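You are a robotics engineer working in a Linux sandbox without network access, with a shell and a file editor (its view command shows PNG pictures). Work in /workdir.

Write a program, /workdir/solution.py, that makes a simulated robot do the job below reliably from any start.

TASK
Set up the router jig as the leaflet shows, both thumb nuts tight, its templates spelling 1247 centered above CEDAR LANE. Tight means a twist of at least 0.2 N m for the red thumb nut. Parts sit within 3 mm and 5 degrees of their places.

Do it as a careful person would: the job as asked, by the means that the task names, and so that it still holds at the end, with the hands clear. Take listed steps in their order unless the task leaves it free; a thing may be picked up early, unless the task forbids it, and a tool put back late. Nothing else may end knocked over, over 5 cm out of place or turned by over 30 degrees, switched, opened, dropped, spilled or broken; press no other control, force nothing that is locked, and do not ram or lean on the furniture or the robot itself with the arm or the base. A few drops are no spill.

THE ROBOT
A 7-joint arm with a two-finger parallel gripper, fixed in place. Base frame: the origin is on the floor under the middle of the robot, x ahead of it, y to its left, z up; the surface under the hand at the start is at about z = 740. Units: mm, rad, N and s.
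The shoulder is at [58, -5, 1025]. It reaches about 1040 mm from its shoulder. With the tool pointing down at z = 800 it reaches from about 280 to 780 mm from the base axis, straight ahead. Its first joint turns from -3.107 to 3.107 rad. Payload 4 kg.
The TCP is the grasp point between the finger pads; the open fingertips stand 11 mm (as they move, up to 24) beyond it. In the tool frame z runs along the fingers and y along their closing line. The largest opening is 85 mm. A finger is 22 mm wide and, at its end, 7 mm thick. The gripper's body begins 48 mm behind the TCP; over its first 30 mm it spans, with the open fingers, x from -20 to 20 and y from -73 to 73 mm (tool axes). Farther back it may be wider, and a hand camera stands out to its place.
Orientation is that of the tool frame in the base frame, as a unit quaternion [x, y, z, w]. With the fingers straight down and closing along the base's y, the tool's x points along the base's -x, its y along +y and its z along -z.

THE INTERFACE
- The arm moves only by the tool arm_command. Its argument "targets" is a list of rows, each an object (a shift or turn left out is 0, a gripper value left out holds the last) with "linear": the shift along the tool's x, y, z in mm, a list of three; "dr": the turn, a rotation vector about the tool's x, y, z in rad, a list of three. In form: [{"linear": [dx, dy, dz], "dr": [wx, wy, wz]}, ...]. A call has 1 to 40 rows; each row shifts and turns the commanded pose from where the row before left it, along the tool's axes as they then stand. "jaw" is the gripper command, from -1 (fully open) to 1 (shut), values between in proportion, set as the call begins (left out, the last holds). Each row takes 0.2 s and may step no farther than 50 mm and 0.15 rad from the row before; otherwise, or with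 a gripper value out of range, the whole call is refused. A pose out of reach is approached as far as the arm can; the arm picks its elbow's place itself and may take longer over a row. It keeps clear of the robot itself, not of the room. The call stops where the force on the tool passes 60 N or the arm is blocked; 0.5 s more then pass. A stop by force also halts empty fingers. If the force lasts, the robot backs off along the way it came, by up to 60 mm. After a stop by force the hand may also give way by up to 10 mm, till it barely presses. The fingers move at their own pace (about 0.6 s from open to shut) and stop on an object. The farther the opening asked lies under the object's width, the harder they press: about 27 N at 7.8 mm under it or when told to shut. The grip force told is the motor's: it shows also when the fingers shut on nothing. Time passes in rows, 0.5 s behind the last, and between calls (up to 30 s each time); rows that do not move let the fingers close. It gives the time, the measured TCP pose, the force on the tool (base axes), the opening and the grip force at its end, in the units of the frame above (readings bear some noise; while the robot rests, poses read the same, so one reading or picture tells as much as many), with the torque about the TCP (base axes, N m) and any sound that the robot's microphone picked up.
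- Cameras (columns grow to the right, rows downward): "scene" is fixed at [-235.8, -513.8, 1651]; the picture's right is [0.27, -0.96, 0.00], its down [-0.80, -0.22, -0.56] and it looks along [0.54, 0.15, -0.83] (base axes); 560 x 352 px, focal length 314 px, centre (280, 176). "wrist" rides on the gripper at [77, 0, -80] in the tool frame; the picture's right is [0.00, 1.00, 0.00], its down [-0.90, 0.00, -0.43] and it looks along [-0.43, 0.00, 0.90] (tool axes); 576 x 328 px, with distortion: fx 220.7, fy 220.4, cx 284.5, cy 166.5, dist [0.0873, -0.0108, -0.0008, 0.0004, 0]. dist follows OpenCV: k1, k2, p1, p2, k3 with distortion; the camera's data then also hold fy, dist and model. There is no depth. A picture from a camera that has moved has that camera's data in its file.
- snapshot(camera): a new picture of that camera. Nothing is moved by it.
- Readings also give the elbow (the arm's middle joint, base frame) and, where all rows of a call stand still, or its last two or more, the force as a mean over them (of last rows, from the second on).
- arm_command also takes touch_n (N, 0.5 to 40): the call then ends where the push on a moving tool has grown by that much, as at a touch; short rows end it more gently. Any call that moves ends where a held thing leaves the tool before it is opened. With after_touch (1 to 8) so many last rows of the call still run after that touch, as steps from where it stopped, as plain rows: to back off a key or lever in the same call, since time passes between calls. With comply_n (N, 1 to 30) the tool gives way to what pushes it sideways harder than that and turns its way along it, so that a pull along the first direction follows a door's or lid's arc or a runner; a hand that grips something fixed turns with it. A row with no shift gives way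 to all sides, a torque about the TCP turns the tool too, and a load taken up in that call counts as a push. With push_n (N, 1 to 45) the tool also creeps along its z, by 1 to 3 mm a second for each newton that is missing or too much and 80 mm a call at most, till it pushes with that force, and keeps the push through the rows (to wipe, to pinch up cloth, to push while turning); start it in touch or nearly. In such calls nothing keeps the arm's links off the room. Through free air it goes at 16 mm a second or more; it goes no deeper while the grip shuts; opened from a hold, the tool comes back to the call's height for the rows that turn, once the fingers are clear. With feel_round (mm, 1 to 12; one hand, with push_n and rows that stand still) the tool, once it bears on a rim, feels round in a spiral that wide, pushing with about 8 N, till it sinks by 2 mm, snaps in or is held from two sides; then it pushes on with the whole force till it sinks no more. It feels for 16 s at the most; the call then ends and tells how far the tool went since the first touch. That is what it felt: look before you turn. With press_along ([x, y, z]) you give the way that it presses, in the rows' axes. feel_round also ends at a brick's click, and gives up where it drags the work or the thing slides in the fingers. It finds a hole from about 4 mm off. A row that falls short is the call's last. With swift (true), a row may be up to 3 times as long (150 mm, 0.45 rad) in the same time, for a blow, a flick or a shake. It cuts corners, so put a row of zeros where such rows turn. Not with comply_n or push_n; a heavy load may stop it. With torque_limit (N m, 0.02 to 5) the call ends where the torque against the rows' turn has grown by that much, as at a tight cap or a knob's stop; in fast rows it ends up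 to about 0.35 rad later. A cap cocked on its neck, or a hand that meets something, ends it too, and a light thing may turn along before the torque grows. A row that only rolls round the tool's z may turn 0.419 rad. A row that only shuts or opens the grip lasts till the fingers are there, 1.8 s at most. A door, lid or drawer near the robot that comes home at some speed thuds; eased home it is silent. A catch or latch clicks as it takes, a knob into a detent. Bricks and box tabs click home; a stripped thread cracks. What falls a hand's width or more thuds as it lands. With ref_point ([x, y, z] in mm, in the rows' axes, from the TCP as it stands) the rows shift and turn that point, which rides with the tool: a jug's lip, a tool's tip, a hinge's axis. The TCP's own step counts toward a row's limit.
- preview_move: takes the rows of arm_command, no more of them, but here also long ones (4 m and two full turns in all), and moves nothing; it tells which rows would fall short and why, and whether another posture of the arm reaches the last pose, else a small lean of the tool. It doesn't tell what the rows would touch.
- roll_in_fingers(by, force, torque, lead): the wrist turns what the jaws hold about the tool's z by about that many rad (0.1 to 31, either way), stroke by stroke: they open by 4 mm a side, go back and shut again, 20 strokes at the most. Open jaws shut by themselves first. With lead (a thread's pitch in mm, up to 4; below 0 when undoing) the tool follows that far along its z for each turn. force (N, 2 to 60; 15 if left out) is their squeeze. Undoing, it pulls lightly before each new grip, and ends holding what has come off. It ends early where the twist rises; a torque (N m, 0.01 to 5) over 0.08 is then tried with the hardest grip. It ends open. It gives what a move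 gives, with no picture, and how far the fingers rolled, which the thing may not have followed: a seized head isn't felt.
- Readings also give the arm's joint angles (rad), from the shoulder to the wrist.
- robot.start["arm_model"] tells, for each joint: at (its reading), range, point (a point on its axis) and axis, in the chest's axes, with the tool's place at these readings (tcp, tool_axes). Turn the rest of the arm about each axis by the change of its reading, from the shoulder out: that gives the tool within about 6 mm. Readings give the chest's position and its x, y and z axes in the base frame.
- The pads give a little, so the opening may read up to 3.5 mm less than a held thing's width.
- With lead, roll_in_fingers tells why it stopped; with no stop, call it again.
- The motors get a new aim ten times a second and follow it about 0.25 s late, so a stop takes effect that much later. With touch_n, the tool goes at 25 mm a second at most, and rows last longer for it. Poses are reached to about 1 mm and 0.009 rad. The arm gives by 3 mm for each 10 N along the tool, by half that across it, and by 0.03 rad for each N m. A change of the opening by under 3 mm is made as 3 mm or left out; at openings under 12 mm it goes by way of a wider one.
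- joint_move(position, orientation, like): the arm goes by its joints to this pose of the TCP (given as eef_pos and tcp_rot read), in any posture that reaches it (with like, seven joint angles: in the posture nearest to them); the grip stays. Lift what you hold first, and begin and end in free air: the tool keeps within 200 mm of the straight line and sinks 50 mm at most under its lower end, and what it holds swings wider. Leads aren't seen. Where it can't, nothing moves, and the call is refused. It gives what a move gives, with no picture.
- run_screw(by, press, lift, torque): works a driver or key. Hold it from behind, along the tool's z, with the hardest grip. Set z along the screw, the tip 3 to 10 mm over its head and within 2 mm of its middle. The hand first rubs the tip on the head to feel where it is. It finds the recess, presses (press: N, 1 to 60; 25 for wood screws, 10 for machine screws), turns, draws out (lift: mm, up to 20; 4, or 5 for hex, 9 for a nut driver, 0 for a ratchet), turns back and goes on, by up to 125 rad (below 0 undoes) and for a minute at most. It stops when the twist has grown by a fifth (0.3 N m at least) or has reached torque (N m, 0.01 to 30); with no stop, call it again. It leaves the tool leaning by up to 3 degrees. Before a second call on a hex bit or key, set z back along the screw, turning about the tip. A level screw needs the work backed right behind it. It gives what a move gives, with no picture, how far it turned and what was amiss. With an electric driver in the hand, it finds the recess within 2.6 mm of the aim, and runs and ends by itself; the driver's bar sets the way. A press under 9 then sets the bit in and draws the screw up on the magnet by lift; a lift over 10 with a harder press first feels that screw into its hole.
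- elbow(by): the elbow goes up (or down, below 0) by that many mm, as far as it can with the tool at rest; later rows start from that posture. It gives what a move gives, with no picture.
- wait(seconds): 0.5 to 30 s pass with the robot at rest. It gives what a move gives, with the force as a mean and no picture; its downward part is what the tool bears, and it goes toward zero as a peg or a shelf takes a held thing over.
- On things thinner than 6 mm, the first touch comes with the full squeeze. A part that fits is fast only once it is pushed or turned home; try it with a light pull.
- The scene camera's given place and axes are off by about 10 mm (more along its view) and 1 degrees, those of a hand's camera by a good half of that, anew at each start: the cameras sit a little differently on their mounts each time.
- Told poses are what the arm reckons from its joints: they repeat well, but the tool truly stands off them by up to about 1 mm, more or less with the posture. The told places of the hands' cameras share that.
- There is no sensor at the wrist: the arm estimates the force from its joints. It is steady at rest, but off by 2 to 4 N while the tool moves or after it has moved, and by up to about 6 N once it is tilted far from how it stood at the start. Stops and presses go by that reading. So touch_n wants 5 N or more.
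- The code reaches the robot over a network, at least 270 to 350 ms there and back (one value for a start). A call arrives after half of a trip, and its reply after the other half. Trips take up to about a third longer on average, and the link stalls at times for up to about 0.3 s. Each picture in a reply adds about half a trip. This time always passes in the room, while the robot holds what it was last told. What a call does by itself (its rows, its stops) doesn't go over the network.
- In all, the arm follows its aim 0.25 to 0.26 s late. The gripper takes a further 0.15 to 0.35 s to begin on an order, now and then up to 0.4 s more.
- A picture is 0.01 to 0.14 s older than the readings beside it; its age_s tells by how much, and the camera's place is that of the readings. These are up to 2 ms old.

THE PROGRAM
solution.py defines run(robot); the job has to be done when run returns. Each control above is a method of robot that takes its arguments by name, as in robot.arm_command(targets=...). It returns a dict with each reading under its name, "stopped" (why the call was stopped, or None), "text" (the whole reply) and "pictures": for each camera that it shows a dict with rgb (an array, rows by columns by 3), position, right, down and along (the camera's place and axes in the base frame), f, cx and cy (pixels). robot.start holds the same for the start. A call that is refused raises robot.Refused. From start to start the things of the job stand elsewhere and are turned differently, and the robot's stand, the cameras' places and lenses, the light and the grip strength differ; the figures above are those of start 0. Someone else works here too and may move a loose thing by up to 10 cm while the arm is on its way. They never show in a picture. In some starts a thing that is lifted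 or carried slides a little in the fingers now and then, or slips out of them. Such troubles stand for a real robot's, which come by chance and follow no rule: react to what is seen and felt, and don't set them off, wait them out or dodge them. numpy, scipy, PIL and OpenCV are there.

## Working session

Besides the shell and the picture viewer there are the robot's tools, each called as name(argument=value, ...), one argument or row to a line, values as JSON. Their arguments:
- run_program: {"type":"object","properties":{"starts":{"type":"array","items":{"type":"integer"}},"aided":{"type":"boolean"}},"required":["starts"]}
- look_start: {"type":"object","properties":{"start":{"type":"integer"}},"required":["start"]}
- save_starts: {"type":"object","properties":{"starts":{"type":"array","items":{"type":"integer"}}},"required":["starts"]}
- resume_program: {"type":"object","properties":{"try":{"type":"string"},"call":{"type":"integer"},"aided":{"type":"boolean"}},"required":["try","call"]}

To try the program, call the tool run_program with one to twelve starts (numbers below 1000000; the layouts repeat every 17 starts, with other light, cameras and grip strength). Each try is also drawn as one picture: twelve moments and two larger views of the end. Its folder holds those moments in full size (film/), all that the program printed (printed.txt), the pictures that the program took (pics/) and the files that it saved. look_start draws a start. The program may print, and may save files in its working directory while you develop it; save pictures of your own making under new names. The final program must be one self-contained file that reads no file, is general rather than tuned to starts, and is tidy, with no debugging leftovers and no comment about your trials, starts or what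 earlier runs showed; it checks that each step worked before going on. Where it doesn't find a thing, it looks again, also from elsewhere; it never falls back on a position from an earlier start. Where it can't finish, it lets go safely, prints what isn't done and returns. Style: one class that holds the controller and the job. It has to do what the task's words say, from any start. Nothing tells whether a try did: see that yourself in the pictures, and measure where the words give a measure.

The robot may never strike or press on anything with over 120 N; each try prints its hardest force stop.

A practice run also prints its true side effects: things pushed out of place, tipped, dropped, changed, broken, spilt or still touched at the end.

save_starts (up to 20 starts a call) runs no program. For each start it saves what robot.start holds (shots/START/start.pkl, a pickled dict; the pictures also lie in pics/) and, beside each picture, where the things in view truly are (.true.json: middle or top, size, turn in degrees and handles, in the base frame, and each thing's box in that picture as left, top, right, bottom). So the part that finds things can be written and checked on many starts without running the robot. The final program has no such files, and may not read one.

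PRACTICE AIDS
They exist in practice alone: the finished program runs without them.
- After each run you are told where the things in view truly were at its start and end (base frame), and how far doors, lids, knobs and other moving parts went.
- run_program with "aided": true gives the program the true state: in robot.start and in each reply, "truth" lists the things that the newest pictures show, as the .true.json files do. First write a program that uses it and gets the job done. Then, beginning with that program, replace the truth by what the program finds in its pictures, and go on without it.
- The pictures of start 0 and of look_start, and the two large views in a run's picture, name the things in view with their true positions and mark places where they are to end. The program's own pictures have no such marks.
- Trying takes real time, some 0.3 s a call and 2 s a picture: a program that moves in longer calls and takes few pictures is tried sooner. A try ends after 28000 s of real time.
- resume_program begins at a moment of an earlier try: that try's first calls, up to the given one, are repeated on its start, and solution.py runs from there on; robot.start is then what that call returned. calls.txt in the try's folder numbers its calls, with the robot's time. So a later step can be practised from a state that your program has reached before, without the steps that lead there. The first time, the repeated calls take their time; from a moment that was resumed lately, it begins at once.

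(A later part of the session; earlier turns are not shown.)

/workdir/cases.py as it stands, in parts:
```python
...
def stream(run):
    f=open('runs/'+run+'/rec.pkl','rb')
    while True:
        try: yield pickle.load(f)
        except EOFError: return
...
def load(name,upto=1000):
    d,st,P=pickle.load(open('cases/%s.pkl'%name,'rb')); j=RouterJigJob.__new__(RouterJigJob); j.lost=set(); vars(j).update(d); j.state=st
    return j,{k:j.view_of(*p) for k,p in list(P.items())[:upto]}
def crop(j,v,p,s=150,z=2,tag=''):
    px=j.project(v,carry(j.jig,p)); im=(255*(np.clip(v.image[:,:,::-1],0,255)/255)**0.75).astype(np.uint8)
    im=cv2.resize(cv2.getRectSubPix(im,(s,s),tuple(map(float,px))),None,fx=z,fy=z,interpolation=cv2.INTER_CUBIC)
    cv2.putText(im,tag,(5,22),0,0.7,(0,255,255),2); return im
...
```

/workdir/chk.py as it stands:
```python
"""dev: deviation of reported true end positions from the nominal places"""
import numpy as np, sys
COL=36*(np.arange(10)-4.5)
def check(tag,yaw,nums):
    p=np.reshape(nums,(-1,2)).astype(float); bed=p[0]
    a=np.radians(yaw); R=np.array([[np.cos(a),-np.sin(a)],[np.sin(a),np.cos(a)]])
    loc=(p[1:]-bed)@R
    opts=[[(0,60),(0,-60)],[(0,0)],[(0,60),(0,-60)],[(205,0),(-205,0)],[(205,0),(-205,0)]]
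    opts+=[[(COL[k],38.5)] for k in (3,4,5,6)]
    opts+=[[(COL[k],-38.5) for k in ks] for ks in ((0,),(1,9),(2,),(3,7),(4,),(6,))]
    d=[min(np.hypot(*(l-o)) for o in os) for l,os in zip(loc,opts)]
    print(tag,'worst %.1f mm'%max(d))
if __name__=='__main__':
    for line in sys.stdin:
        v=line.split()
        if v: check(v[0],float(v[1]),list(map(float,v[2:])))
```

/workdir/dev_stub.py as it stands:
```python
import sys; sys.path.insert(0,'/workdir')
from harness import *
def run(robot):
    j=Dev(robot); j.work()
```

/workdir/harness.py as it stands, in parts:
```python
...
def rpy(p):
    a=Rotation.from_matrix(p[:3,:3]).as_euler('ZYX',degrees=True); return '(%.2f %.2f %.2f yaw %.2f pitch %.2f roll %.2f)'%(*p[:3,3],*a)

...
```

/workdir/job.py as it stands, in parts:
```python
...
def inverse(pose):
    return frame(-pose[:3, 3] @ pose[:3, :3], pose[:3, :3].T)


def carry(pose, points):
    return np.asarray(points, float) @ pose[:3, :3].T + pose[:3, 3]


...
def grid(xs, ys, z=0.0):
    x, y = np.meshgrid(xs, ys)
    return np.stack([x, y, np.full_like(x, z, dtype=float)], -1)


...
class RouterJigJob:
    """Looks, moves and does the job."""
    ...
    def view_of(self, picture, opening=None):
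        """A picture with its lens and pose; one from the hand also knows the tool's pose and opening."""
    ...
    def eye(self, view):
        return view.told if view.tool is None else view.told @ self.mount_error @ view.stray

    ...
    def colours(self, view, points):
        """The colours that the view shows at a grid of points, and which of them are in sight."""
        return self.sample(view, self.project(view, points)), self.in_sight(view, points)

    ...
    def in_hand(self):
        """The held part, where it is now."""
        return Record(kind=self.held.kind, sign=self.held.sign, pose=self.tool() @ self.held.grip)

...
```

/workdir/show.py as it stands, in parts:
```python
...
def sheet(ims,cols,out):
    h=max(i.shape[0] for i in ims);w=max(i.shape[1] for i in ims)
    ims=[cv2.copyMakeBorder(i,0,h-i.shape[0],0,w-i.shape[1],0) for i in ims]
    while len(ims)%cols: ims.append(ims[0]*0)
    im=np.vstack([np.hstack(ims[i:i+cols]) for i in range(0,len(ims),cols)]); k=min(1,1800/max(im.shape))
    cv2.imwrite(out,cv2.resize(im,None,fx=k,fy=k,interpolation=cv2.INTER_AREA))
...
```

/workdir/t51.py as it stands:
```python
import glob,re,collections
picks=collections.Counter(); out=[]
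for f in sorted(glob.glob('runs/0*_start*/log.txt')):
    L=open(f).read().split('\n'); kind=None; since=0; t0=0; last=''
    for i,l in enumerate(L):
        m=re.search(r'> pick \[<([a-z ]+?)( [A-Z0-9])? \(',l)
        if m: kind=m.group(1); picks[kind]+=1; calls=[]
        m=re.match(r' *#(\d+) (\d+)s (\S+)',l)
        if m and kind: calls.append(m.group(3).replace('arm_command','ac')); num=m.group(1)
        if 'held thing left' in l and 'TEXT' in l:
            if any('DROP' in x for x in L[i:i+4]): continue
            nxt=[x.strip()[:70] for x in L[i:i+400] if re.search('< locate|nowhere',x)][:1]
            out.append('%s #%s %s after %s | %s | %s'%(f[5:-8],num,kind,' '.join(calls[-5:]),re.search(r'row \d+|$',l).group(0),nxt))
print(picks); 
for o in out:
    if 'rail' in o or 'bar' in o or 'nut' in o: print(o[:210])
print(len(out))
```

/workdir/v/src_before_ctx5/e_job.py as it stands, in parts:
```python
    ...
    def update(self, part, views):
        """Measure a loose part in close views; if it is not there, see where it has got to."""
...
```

View /workdir/v/ends034.png

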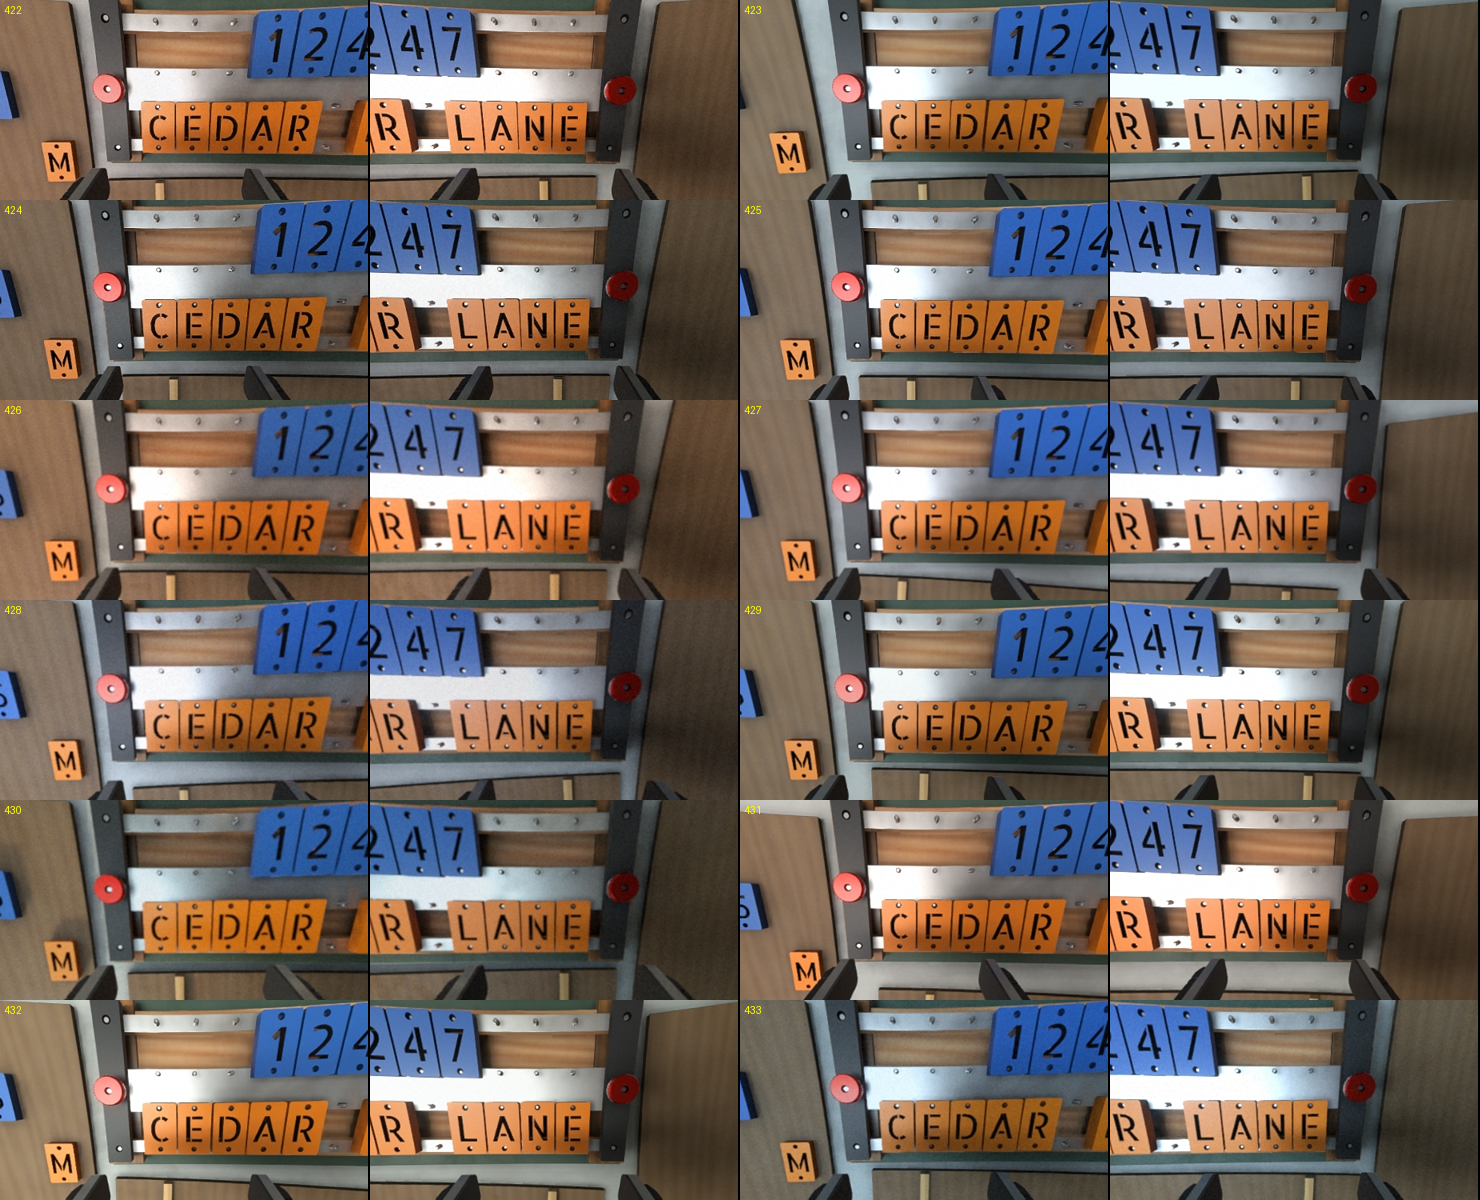

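```bash
cd /workdir && cp job.py final_034.py && python3 t51.py | cut -c1-200; cat stress3.py; cat cases.py; ls cases | tr '\n' ' '
```

```text
Counter({'letter': 401, 'narrow rail': 329, 'clamp bar': 215, 'digit': 194, 'wide rail': 152, 'thumb nut': 128, 'back': 34})
020_start100 #177 clamp bar after ac[2] ac[6] ac[1] | row 1 | ['< locate   (-204.93 -0.39 18.79 yaw -90.25 pitch -1.74 roll 0.02)']
022_start102 #279 thumb nut after ac[3] ac[2] ac[6] ac[1] ac[5] | row 4 | ['< locate   (-206.32 1.86 37.66 yaw -168.05 pitch 14.85 roll -0.01)']
022_start102 #295 thumb nut after ac[3] ac[2] ac[6] ac[1] ac[5] | row 5 | ['< locate   (-204.06 2.95 35.16 yaw 14.37 pitch 10.02 roll 0.01)']
022_start102 #311 thumb nut after ac[2] ac[2] ac[6] ac[1] ac[5] | row 5 | ['< locate   (-204.55 4.11 36.28 yaw 78.62 pitch 14.15 roll 0.03)']
022_start102 #325 thumb nut after ac[4] ac[2] ac[6] ac[1] ac[5] | row 5 | ['< locate   (-205.68 -0.47 38.40 yaw -160.77 pitch 20.20 roll -0.01)']
022_start102 #342 thumb nut after ac[2] ac[6] ac[1] ac[5] ac[6] | row 1 | ['< locate   (-203.23 1.47 27.27 yaw -151.53 pitch 11.14 roll 179.98)']
022_start102 #360 thumb nut after ac[2] ac[6] ac[1] ac[5] ac[3] | row 2 | ['< locate   (-204.31 0.77 36.64 yaw 85.91 pitch 11.82 roll 0.03)']
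022_start102 #387 thumb nut after ac[1] ac[2] ac[6] ac[1] ac[5] | row 5 | ['< locate   (-202.75 -1.57 37.78 yaw -4.14 pitch 15.60 roll 0.00)']
022_start102 #405 thumb nut after ac[2] ac[6] ac[1] ac[5] ac[5] | row 1 | ['< locate   (-204.22 -0.60 35.58 yaw 2.50 pitch 0.05 roll 0.00)']
022_start102 #430 thumb nut after ac[3] ac[2] ac[6] ac[1] ac[5] | row 4 | ['< locate   (-205.60 -0.60 38.97 yaw -130.19 pitch 23.28 roll -0.03)']
022_start102 #446 thumb nut after ac[3] ac[2] ac[6] ac[1] ac[5] | row 5 | ['< locate   (-202.30 0.42 38.76 yaw -15.81 pitch 14.32 roll -0.01)']
022_start102 #461 thumb nut after ac[1] ac[2] ac[6] ac[1] ac[5] | row 5 | ['< locate   (-203.59 0.09 35.53 yaw 45.16 pitch 0.03 roll 0.02)']
022_start103 #202 thumb nut after ac[4] ac[2] ac[6] ac[1] | row 1 | ['< locate   (-205.56 -4.87 45.08 yaw -160.23 pitch 18.73 roll -0.01)']
022_start103 #214 thumb nut after ac[4] ac[2] ac[6] ac[1] | row 1 | ['< locate   (-205.10 -3.21 44.07 yaw -141.10 pitch 16.72 roll -0.01)']
022_start103 #228 thumb nut after ac[1] ac[2] ac[6] ac[1] ac[5] | row 5 | ['< locate   (-202.20 -4.69 43.20 yaw -54.47 pitch 28.14 roll -0.01)']
022_start103 #245 thumb nut after ac[1] ac[2] ac[6] ac[1] ac[5] | row 5 | ['< locate   (-210.26 -2.72 43.24 yaw -178.74 pitch 27.36 roll -0.01)']
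022_start105 #83 narrow rail after ac[2] ac[6] ac[1] ac[7] ac[9] | row 6 | ['< locate   (4.05 -32.07 11.27 yaw 0.21 pitch 0.00 roll 0.00)']
022_start105 #266 clamp bar after ac[4] ac[2] ac[6] ac[1] ac[8] | row 6 | ['< locate   (370.30 99.99 -22.59 yaw 162.55 pitch 3.76 roll 10.10)']
022_start105 #361 thumb nut after joint_move ac[1] ac[2] ac[6] ac[1] | row 1 | ['< locate   (-205.06 0.61 35.53 yaw -168.07 pitch 0.00 roll -0.00)']
022_start118 #187 clamp bar after ac[6] ac[1] ac[8] ac[6] joint_move |  | ['FAILED in install : it is nowhere to be seen']
022_start128 #355 thumb nut after ac[1] ac[2] ac[6] ac[1] ac[5] | row 5 | ['< locate   (204.03 -1.66 28.27 yaw -35.20 pitch 13.70 roll 179.99)']
022_start128 #382 thumb nut after ac[1] ac[2] ac[6] ac[1] ac[5] | row 5 | ['< locate   (203.55 -4.00 37.63 yaw 165.22 pitch 15.35 roll 0.01)']
022_start128 #397 thumb nut after ac[4] ac[2] ac[6] ac[1] ac[5] | row 5 | ['< locate   (204.89 -5.89 35.71 yaw -33.85 pitch 6.74 roll -0.01)']
022_start128 #413 thumb nut after ac[1] ac[2] ac[6] ac[1] ac[5] | row 5 | ['< locate   (203.83 -7.48 35.49 yaw -17.39 pitch 0.02 roll -0.01)']
022_start128 #429 thumb nut after ac[1] ac[2] ac[6] ac[1] ac[5] | row 5 | ['< locate   (204.15 -10.16 36.01 yaw -39.69 pitch 9.56 roll -0.01)']
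022_start128 #445 thumb nut after ac[1] ac[2] ac[6] ac[1] ac[5] | row 5 | ['< locate   (203.32 -11.97 35.07 yaw -23.71 pitch 3.87 roll -0.01)']
022_start128 #461 thumb nut after ac[1] ac[2] ac[6] ac[1] ac[5] | row 5 | ['< locate   (201.40 -12.16 38.78 yaw 145.54 pitch 20.01 roll 0.01)']
022_start128 #477 thumb nut after ac[1] ac[2] ac[6] ac[1] ac[5] | row 5 | ['< locate   (201.79 -12.73 27.93 yaw -37.83 pitch 13.89 roll 179.99)']
022_start128 #506 thumb nut after ac[1] ac[2] ac[6] ac[1] ac[5] | row 5 | ['< locate   (203.05 -17.40 36.53 yaw -13.24 pitch 9.17 roll -0.01)']
022_start128 #522 thumb nut after ac[1] ac[2] ac[6] ac[1] ac[5] | row 5 | ['< locate   (201.34 -20.27 35.67 yaw -52.57 pitch 5.96 roll -0.01)']
022_start128 #538 thumb nut after ac[1] ac[2] ac[6] ac[1] ac[5] | row 5 | ['< locate   (200.60 -22.89 37.75 yaw -83.26 pitch 16.28 roll -0.00)']
022_start128 #554 thumb nut after ac[1] ac[2] ac[6] ac[1] ac[5] | row 5 | ['< locate   (199.95 -23.90 35.33 yaw -18.11 pitch 0.01 roll -0.01)']
022_start128 #569 thumb nut after ac[1] ac[2] ac[6] ac[1] ac[5] | row 5 | ['< locate   (199.38 -26.81 35.40 yaw -79.14 pitch 2.59 roll -0.00)']
022_start128 #585 thumb nut after ac[1] ac[2] ac[6] ac[1] ac[5] | row 5 | ['< locate   (197.74 -28.29 39.33 yaw 115.21 pitch 19.61 roll 0.00)']
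022_start128 #600 thumb nut after ac[1] ac[2] ac[6] ac[1] ac[5] | row 5 | ['< locate   (198.83 -31.10 35.46 yaw -31.19 pitch 7.66 roll -0.01)']
022_start128 #614 thumb nut after ac[2] ac[2] ac[6] ac[1] ac[5] | row 5 | []
023_start202 #57 wide rail after ac[2] ac[6] ac[1] ac[4] ac[12] | row 12 | ['< locate   (-0.07 0.06 11.42 yaw -179.83 pitch 0.03 roll -0.00)']
024_start344 #246 clamp bar after ac[2] ac[6] ac[1] ac[4] ac[5] | row 5 | ['< locate   (-212.70 0.14 34.91 yaw 91.13 pitch 0.02 roll -49.17)']
024_start345 #410 narrow rail after ac[15] ac[1] ac[5] ac[3] joint_move |  | ['< locate   (-87.80 -23.37 -21.25 yaw 152.85 pitch -9.51 roll -24.56)']
029_start382 #82 narrow rail after ac[1] ac[4] ac[13] | row 11 | ['< locate   (16.21 -227.79 -12.16 yaw 178.74 pitch -0.03 roll -0.00)']
030_start311 #127 narrow rail after ac[1] ac[4] ac[16] | row 3 | ['< locate   (8.70 -226.85 -11.97 yaw 0.89 pitch 0.01 roll 0.01)']
031_start300 #112 narrow rail after ac[1] ac[4] ac[5] | row 5 | ['< locate   (0.73 -133.21 -15.43 yaw -179.84 pitch -0.02 roll -0.01)']
032_start308 #77 narrow rail after ac[1] ac[4] ac[10] | row 9 | ['< locate   (136.83 -59.96 18.05 yaw 179.09 pitch 15.98 roll 18.62)']
032_start312 #83 wide rail after ac[1] ac[4] ac[12] | row 3 | ['< locate   (-61.70 -164.14 -73.15 yaw -171.24 pitch -15.93 roll 8.81)']
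032_start312 #106 wide rail after ac[1] ac[4] ac[13] ac[15] | row 1 | ['< locate   (24.16 -231.82 -15.71 yaw 142.90 pitch -12.96 roll 30.42)']
033_start410 #181 clamp bar after ac[1] ac[4] ac[14] | row 6 | ['< locate   (483.55 43.10 -23.77 yaw -132.66 pitch -3.18 roll -0.02)']
033_start410 #201 clamp bar after ac[1] ac[4] ac[6] | row 1 | ['< locate   (482.76 40.20 -23.61 yaw -129.35 pitch -2.93 roll -0.02)']
033_start412 #216 clamp bar after ac[1] ac[4] ac[8] | row 6 | ['< locate   (-421.99 60.78 -20.37 yaw 167.72 pitch -0.02 roll -0.00)']
033_start416 #56 wide rail after ac[1] ac[4] ac[12] | row 6 | ['< locate   (-173.81 -173.79 -25.86 yaw -113.24 pitch 0.01 roll 0.03)']
033_start416 #81 wide rail after ac[1] ac[4] ac[12] | row 9 | ['< locate   (-53.09 -125.93 -56.31 yaw -160.52 pitch 0.03 roll 0.01)']
033_start416 #260 clamp bar after ac[1] ac[4] ac[4] joint_move |  | ['< locate   (355.10 82.16 -20.47 yaw -179.37 pitch 0.03 roll 0.00)']
033_start418 #349 thumb nut after ac[1] ac[4] ac[5] ac[3] | row 3 | ['< locate   (42.63 -21.53 19.53 yaw 139.75 pitch -8.59 roll 53.48)']
033_start419 #180 clamp bar after ac[1] ac[4] ac[7] | row 1 | ['< locate   (359.64 71.06 -21.48 yaw -179.92 pitch 0.01 roll -0.00)']
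033_start421 #82 narrow rail after ac[1] ac[4] ac[13] | row 10 | ['< locate   (4.19 -31.02 11.30 yaw 179.95 pitch -0.01 roll -0.00)']
033_start421 #102 narrow rail after ac[1] ac[4] ac[12] | row 12 | ['< locate   (47.13 -202.74 -11.26 yaw 155.91 pitch -0.01 roll 0.00)']
66
"""dev only: lets rails and bars fall on the way, once each"""
from stress import *
class Strips(Stress):
    other=0; skip=(); times={'wide rail':1,'narrow rail':1,'clamp bar':1}; search=True
    def steps(s): return [x for x in RouterJigJob.steps() if not x.sign and x.kind!='thumb nut']
    def check_all(s,steps): pass
    def install(s,step):
        s.left=s.times[step.kind]; super().install(step)
    def line_up(s,target,entry):
        s.todrop=s.left>0; s.left-=1
        super().line_up(target,entry)
    def look_over(s,*a,**k):
        s.looks=getattr(s,'looks',0)+1
        if s.looks>60: raise Failed('enough')
        return super().look_over(*a,**k)
    def pick(s,*a):
        s.looks=40; return super().pick(*a)
"""small files with the job's state and the pictures after a drop"""
import sys,glob,re
from harness import *
def stream(run):
    f=open('runs/'+run+'/rec.pkl','rb')
    while True:
        try: yield pickle.load(f)
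        except EOFError: return
def make(run,n,upto=125):
    run=glob.glob('runs/%s_start%s'%tuple(run.split('_')))[0][5:]
    first=int(open('runs/%s/log.txt'%run).read().split('#')[1].split()[0])-1
    ck=max(k for k in (int(re.findall(r'ck_(\d+)',f)[0]) for f in glob.glob('runs/%s/ck_*'%run)) if k<=n)
    P={}
    for i,(name,k,r) in enumerate(stream(run)):
        if name=='snapshot':
            if n<=i+first<=n+upto and 'wrist' in r['pictures']:
                p=dict(r['pictures']['wrist']); p['rgb']=np.asarray(p['rgb'],np.uint8); P[i+first]=(p,st['width'])
        else:
            st=r
            if i+first<=n: st0={k:v for k,v in r.items() if k!='pictures'}
    pickle.dump((pickle.load(open('runs/%s/ck_%d.pkl'%(run,ck),'rb')),st0,P),open('cases/%s_%d.pkl'%(run[9:],n),'wb'))
def load(name,upto=1000):
    d,st,P=pickle.load(open('cases/%s.pkl'%name,'rb')); j=RouterJigJob.__new__(RouterJigJob); j.lost=set(); vars(j).update(d); j.state=st
    return j,{k:j.view_of(*p) for k,p in list(P.items())[:upto]}
def crop(j,v,p,s=150,z=2,tag=''):
    px=j.project(v,carry(j.jig,p)); im=(255*(np.clip(v.image[:,:,::-1],0,255)/255)**0.75).astype(np.uint8)
    im=cv2.resize(cv2.getRectSubPix(im,(s,s),tuple(map(float,px))),None,fx=z,fy=z,interpolation=cv2.INTER_CUBIC)
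    cv2.putText(im,tag,(5,22),0,0.7,(0,255,255),2); return im
if __name__=='__main__':
    for a in sys.argv[1:]: r,n=a.split(':'); make(r,int(n))
300_157.pkl 300_59.pkl 301_151.pkl 301_188.pkl 302_60.pkl 303_201.pkl 303_307.pkl 304_58.pkl 305_245.pkl 305_264.pkl 306_188.pkl 306_60.pkl 307_203.pkl 307_457.pkl 308_247.pkl 308_54.pkl 309_58.pkl 310_133.pkl 310_268.pkl 311_106.pkl 311_265.pkl 340_124.pkl 342_220.pkl 347_82.pkl 348_215.pkl 351_58.pkl 353_162.pkl 354_114.pkl 359_495.pkl 362_243.pkl 364_715.pkl 368_677.pkl 369_390.pkl 370_318.pkl 371_222.pkl 376_212.pkl 382_82.pkl flipped_at.pk 
```

```bash
cd /workdir && cat sv.py ed.py stress.py; cat t49.py
```

```text
"""sv.py run:call ... : the first wrist pictures at or after these calls"""
import sys
from show import *
from harness import records
import glob
ims=[];C={}
for a in sys.argv[2:]:
    run,n=a.split(':'); run=glob.glob('runs/%s_start%s'%tuple(run.split('_')))[0]; n=int(n)
    if run not in C: C[run]=(records(run),int(open(run+'/log.txt').read().split('#')[1].split()[0])-1)
    R,first=C[run]
    while R[n-first][0]!='snapshot': n+=1
    im=np.ascontiguousarray(np.array(R[n-first][2]['pictures']['wrist']['rgb'])[:,:,::-1]); im=(255*(im/255)**0.75).astype(np.uint8)
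    cv2.putText(im,'%s %d'%(run[14:],n),(5,22),0,0.7,(0,255,255),2); ims.append(im)
sheet(ims,int(sys.argv[1]),'v/a.png')
def sub(p,a,b):
    s=open(p).read(); assert s.count(a)==1,(p,s.count(a),a); open(p,'w').write(s.replace(a,b))
def fun(p,name,new):
    """replace a whole method/function"""
    import re
    s=open(p).read(); m=re.search(r'^( *)(?:@staticmethod\n *)?def %s\(.*?(?=^\1(?:def |@|# -)|^def |^[A-Z]|\Z)'%name,s,re.S|re.M); assert m,name
    tail=re.search(r'\n*$',m.group(0)).group(0) or '\n'
    open(p,'w').write(s[:m.start()]+(new.strip('\n')+tail if new else '')+s[m.end():])
V='src/c_vision.py'; M='src/d_move.py'; J='src/e_job.py'; H='src/a_head.py'; I='src/b_init.py'
"""dev only: lets parts fall on the way, to practise the recovery"""
from harness import *
class Stress(Dev):
    chance=0.75; other=0; skip=('thumb nut',)
    def install(s,step):
        s.rng=getattr(s,'rng',None) or np.random.default_rng(int(abs(s.jig[0,3]*1000+s.jig[1,3]*77))%100000)
        if step.kind in s.skip: return
        s.todrop=s.rng.random()<(s.chance if step.sign else s.other)
        try: super().install(step)
        except s.troubles as e:
            s.log('STEPFAIL',step.kind,step.sign,e); print('STEPFAIL',step.kind,step.sign,e)
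            if not step.sign: raise
            if s.held: s.stand_clear(); s.held=None
            s.blocked=[]; step.sign=None
    def line_up(s,target,entry):
        if s.todrop:
            s.todrop=False; w=s.held.way.width
            goal=target@flat(z=entry+5)@inverse(s.held.grip); r=s.rng.random()
            a,b=s.raised(s.aim,w),s.raised(goal,w)
            if r<0.2: mid=nudged(b,(0,0,-s.rng.random()*max(0,b[2,3]-goal[2,3]))); v=np.array((0,0,0.))
            else:
                u=s.rng.uniform(0,1) if r<0.75 else s.rng.uniform(0.75,1)
                q=s.posture(a)[0]*(1-u)+s.posture(b)[0]*u; mid=s.raised(s.chain(q)[0],w)
                v=(s.chain(q+0.01*(s.posture(b)[0]-s.posture(a)[0]))[0]-s.chain(q)[0])[:3,3]*(1,1,0); v=v/max(norm(v),1e-6)*s.rng.uniform(0,30)
                if not(s.within_reach(nudged(mid,-2*v)) and s.within_reach(nudged(mid,2*v))): v*=0
            s.travel(nudged(mid,-2*v)); s.checkpoint('drop')
            s.follow([nudged(mid,k*v) for k in (-1,0,1,2)],jaw=1-2*(w+4)/85); s.set_opening(0)
            s.log('DROP',s.held.kind,s.held.sign,rpy(inverse(s.jig)@mid@s.held.grip),'v %.0f'%(5*norm(v)))
            raise Failed('dropped on purpose')
        super().line_up(target,entry)
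from cases import *
import sys,time,job
from multiprocessing import Pool
def one(name):
    j,V=load(name,4); part=j.in_hand(); j.held=None; views=list(V.values()); j.look_twice=lambda *a:views[:2]; j.loose=[p for p in j.loose if abs((inverse(j.jig)@p.pose)[0,3])<100 or p.kind not in RAILS]; j.look_around(part)
    s=name
    for r in [p for p in j.loose if p.kind==part.kind and gap(p.pose,part.pose)<170]:
        s+='\n   '+rpy(inverse(j.jig)@r.pose)
        f=j.measure(r.kind,r.pose,views[2:]); s+='\n     near %s m%.2f sc%.2f'%(rpy(inverse(j.jig)@f.pose),f.match,f.score)
        try:
            t=time.time(); w=j.plan(r,j.jig@flat(0,60*(r.kind!='wide rail'),11)); tool=r.pose@w.hold
            s+='\n     w%.0f cost %.1f room %.1f aside %d tool %s left %.0f %.1fs'%(w.width,w.cost,j.room(carry(tool,hand_points(w.opening)),[o for o in j.loose+j.placed if o is not r]),w.aside,rpy(inverse(j.jig)@tool@FINGERS_DOWN),np.degrees(norm(turn_of(w.hold@uprighted(inverse(w.hold),r.kind)))),time.time()-t)
        except Failed as e: s+=' '+str(e)
    return s
if __name__=='__main__': print('\n'.join(Pool(2).map(one,sys.argv[1:])))
```

```bash
cd /workdir && cat > t52.py <<'X'
from cases import *
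from show import sheet
ims=[]
for name in '301_188 305_245 307_203 303_307 308_247 310_268 311_265 348_215 353_162'.split():
    j,V=load(name,2); p=(inverse(j.jig)@j.in_hand().pose) if j.held else None
    print(name,rpy(p) if p is not None else None)
    x=245*np.sign(p[0,3])
    for k,v in V.items(): ims.append(crop(j,v,(x,0,-25),200,1.25,name))
sheet(ims,6,'v/a.png')
X
python3 t52.py; cat show.py | head -20
```

```text
301_188 (-223.79 14.84 58.03 yaw 116.57 pitch -0.09 roll 0.14)
305_245 (210.36 6.53 56.99 yaw -94.60 pitch 0.01 roll 0.06)
307_203 (-198.86 -0.94 60.47 yaw -102.01 pitch 2.16 roll 1.47)
303_307 (208.77 10.56 61.29 yaw -112.64 pitch -3.03 roll -1.97)
308_247 (-220.97 13.47 58.23 yaw 119.05 pitch -0.15 roll 0.25)
310_268 (-203.18 -0.90 58.10 yaw 96.14 pitch -0.03 roll 0.11)
311_265 (-171.76 -24.41 57.01 yaw 91.00 pitch 0.03 roll -0.01)
348_215 (208.90 3.84 57.65 yaw -98.47 pitch 0.07 roll -0.05)
353_162 (-227.91 13.02 59.72 yaw -101.82 pitch 1.92 roll 1.86)
import pickle,cv2,numpy as np,sys
def sheet(ims,cols,out):
    h=max(i.shape[0] for i in ims);w=max(i.shape[1] for i in ims)
    ims=[cv2.copyMakeBorder(i,0,h-i.shape[0],0,w-i.shape[1],0) for i in ims]
    while len(ims)%cols: ims.append(ims[0]*0)
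    im=np.vstack([np.hstack(ims[i:i+cols]) for i in range(0,len(ims),cols)]); k=min(1,1800/max(im.shape))
    cv2.imwrite(out,cv2.resize(im,None,fx=k,fy=k,interpolation=cv2.INTER_AREA))
if __name__=='__main__':
    S=pickle.load(open(sys.argv[1]+'/shots.pkl','rb')); sc=float(sys.argv[2]); cols=int(sys.argv[3])
    ims=[]
    for i in map(int,sys.argv[4:]):
        im=cv2.resize(S[i]['rgb'][:,:,::-1],None,fx=sc,fy=sc,interpolation=cv2.INTER_CUBIC); cv2.putText(im,str(i)+' '+str(S[i].get('tag','')),(5,22),0,0.7,(0,255,255),2); ims.append(im)
    sheet(ims,cols,'v/a.png')
def row(ims,out='v/a.png',h=800):
    ims=[np.ascontiguousarray(np.rot90(i)) if i.shape[1]>i.shape[0] else i for i in ims]
    sheet([np.hstack([cv2.resize(i,(int(i.shape[1]*h/i.shape[0]),h),interpolation=cv2.INTER_AREA) for i in ims])],1,out)
def crops(items,cols,size=(120,120),zoom=4,out='v/a.png'):
    """items: (run, call, centre px or None)"""
    from harness import records
    ims=[]; C={}
```

View /workdir/v/a.png

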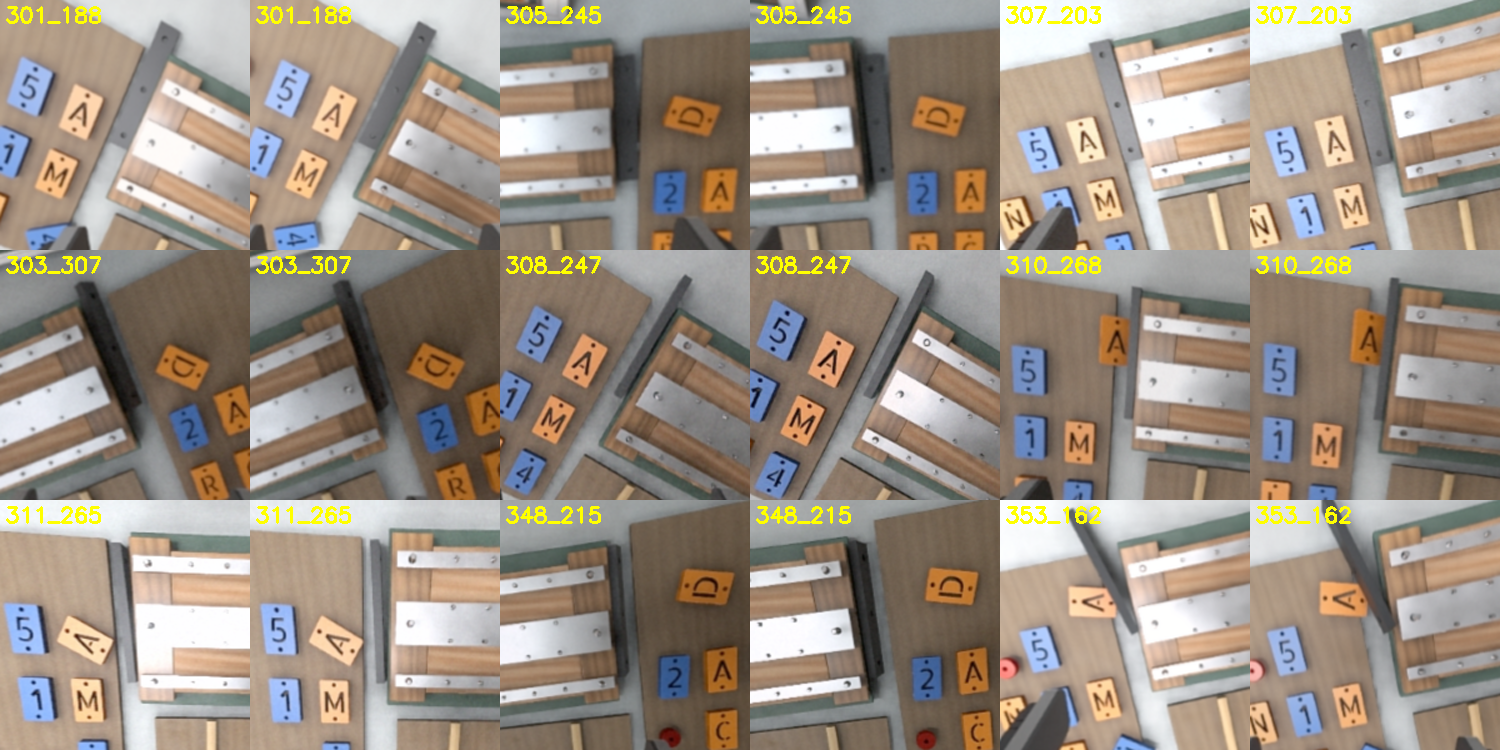

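```bash
cd /workdir && ls shots | head -3; python3 - <<'X'
import json,glob
names=set()
for f in glob.glob('/workdir/shots/*/pics/*.true.json')[:80]:
    d=json.load(open(f)); d=d if isinstance(d,list) else d.get('things',d)
    for t in d: names.add(t['name'] if isinstance(t,dict) else t)
print(names)
X
cat > t53.py <<'X'
from cases import *
from show import sheet
import glob
ims=[]
for run in sorted(glob.glob('runs/033_start*'))+sorted(glob.glob('runs/032_start30[0-4]')):
    ck=sorted(int(re.findall(r'ck_(\d+)',f)[0]) for f in glob.glob(run+'/ck_*'))[1]
    j=RouterJigJob.__new__(RouterJigJob); vars(j).update(pickle.load(open('%s/ck_%d.pkl'%(run,ck),'rb')))
    best=None
    for i,(name,k,r) in enumerate(stream(run[5:])):
        if i>ck: break
        if name=='snapshot':
            if 'wrist' in r['pictures']:
                v=j.view_of(r['pictures']['wrist'],85); e=inverse(j.jig)@j.eye(v)
                if e[2,3]>280 and abs(e[0,3])<80: best=v
    pts=carry(j.jig,grid(np.arange(-330,330,2.),np.arange(260,-140,-2.),-38))
    im=np.clip(j.colours(best,pts)[0],0,255).astype(np.uint8)[:,:,::-1].copy()
    for y in (100,150,200): cv2.line(im,(0,(260-y)//2),(330,(260-y)//2),(0,0,255),1)
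    for x in (-260,-210,210,260): cv2.line(im,((x+330)//2,0),((x+330)//2,200),(255,0,0),1)
    cv2.putText(im,run[-3:],(5,195),0,0.6,(0,255,255),2); ims.append(im)
sheet(ims,5,'v/a.png')
X
python3 t53.py
```

```text
0
1
10
{'narrow pin rail', 'clamp bar', 'wide pin rail', 'number two template', 'letter e template', 'letter d template', 'number four template', 'letter a template', 'router jig bed', 'letter r template', 'letter c template', 'number seven template', 'number one template', 'letter l template'}
```

View /workdir/v/a.png

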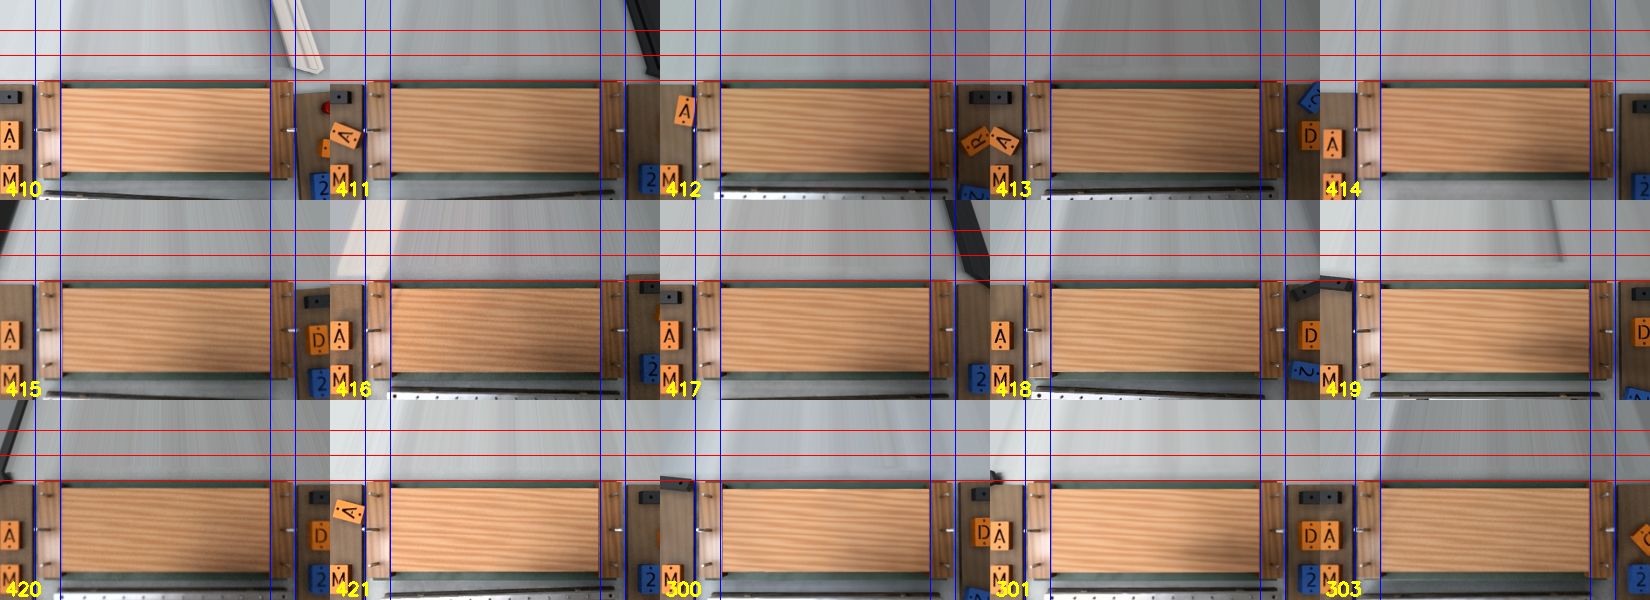

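```bash
cd /workdir && cat > t54.py <<'X'
from cases import *
from show import sheet
import glob
ims=[]
for run in sorted(glob.glob('runs/033_start*'))+sorted(glob.glob('runs/032_start30[0-4]')):
    ck=sorted(int(re.findall(r'ck_(\d+)',f)[0]) for f in glob.glob(run+'/ck_*'))[1]
    j=RouterJigJob.__new__(RouterJigJob); vars(j).update(pickle.load(open('%s/ck_%d.pkl'%(run,ck),'rb')))
    r=next(stream(run[5:]))[2]; v=j.view_of(r['pictures']['scene'])
    pts=carry(j.jig,grid(np.arange(-400,400,2.5),np.arange(340,-140,-2.5),-38))
    im=np.clip(j.colours(v,pts)[0],0,255).astype(np.uint8)[:,:,::-1].copy()
    for y in (100,150,200): cv2.line(im,(0,int((340-y)/2.5)),(330,int((340-y)/2.5)),(0,0,255),1)
    for x in (-260,-210,210,260): cv2.line(im,(int((x+400)/2.5),0),(int((x+400)/2.5),200),(255,0,0),1)
    cv2.putText(im,run[-3:],(5,185),0,0.6,(0,255,255),2); ims.append(im)
sheet(ims,5,'v/a.png')
X
python3 t54.py
```

```text
(no output)
```

View /workdir/v/a.png

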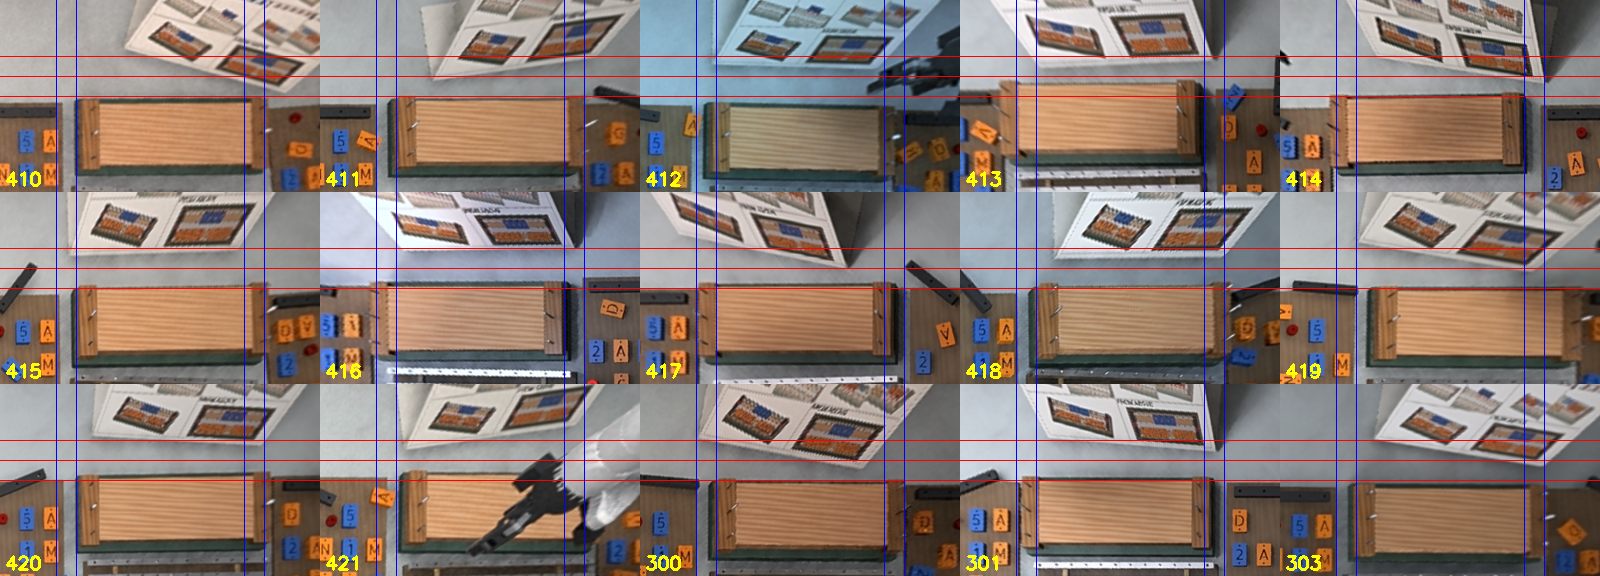

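```bash
cd /workdir && cp dev_stub.py solution.py && cat solution.py && df -h /workdir | tail -1 && du -sh runs
```

```text
import sys; sys.path.insert(0,'/workdir')
from harness import *
def run(robot):
    j=Dev(robot); j.work()
/dev/vda        252G   18G   64G  22% /
15G	runs
```

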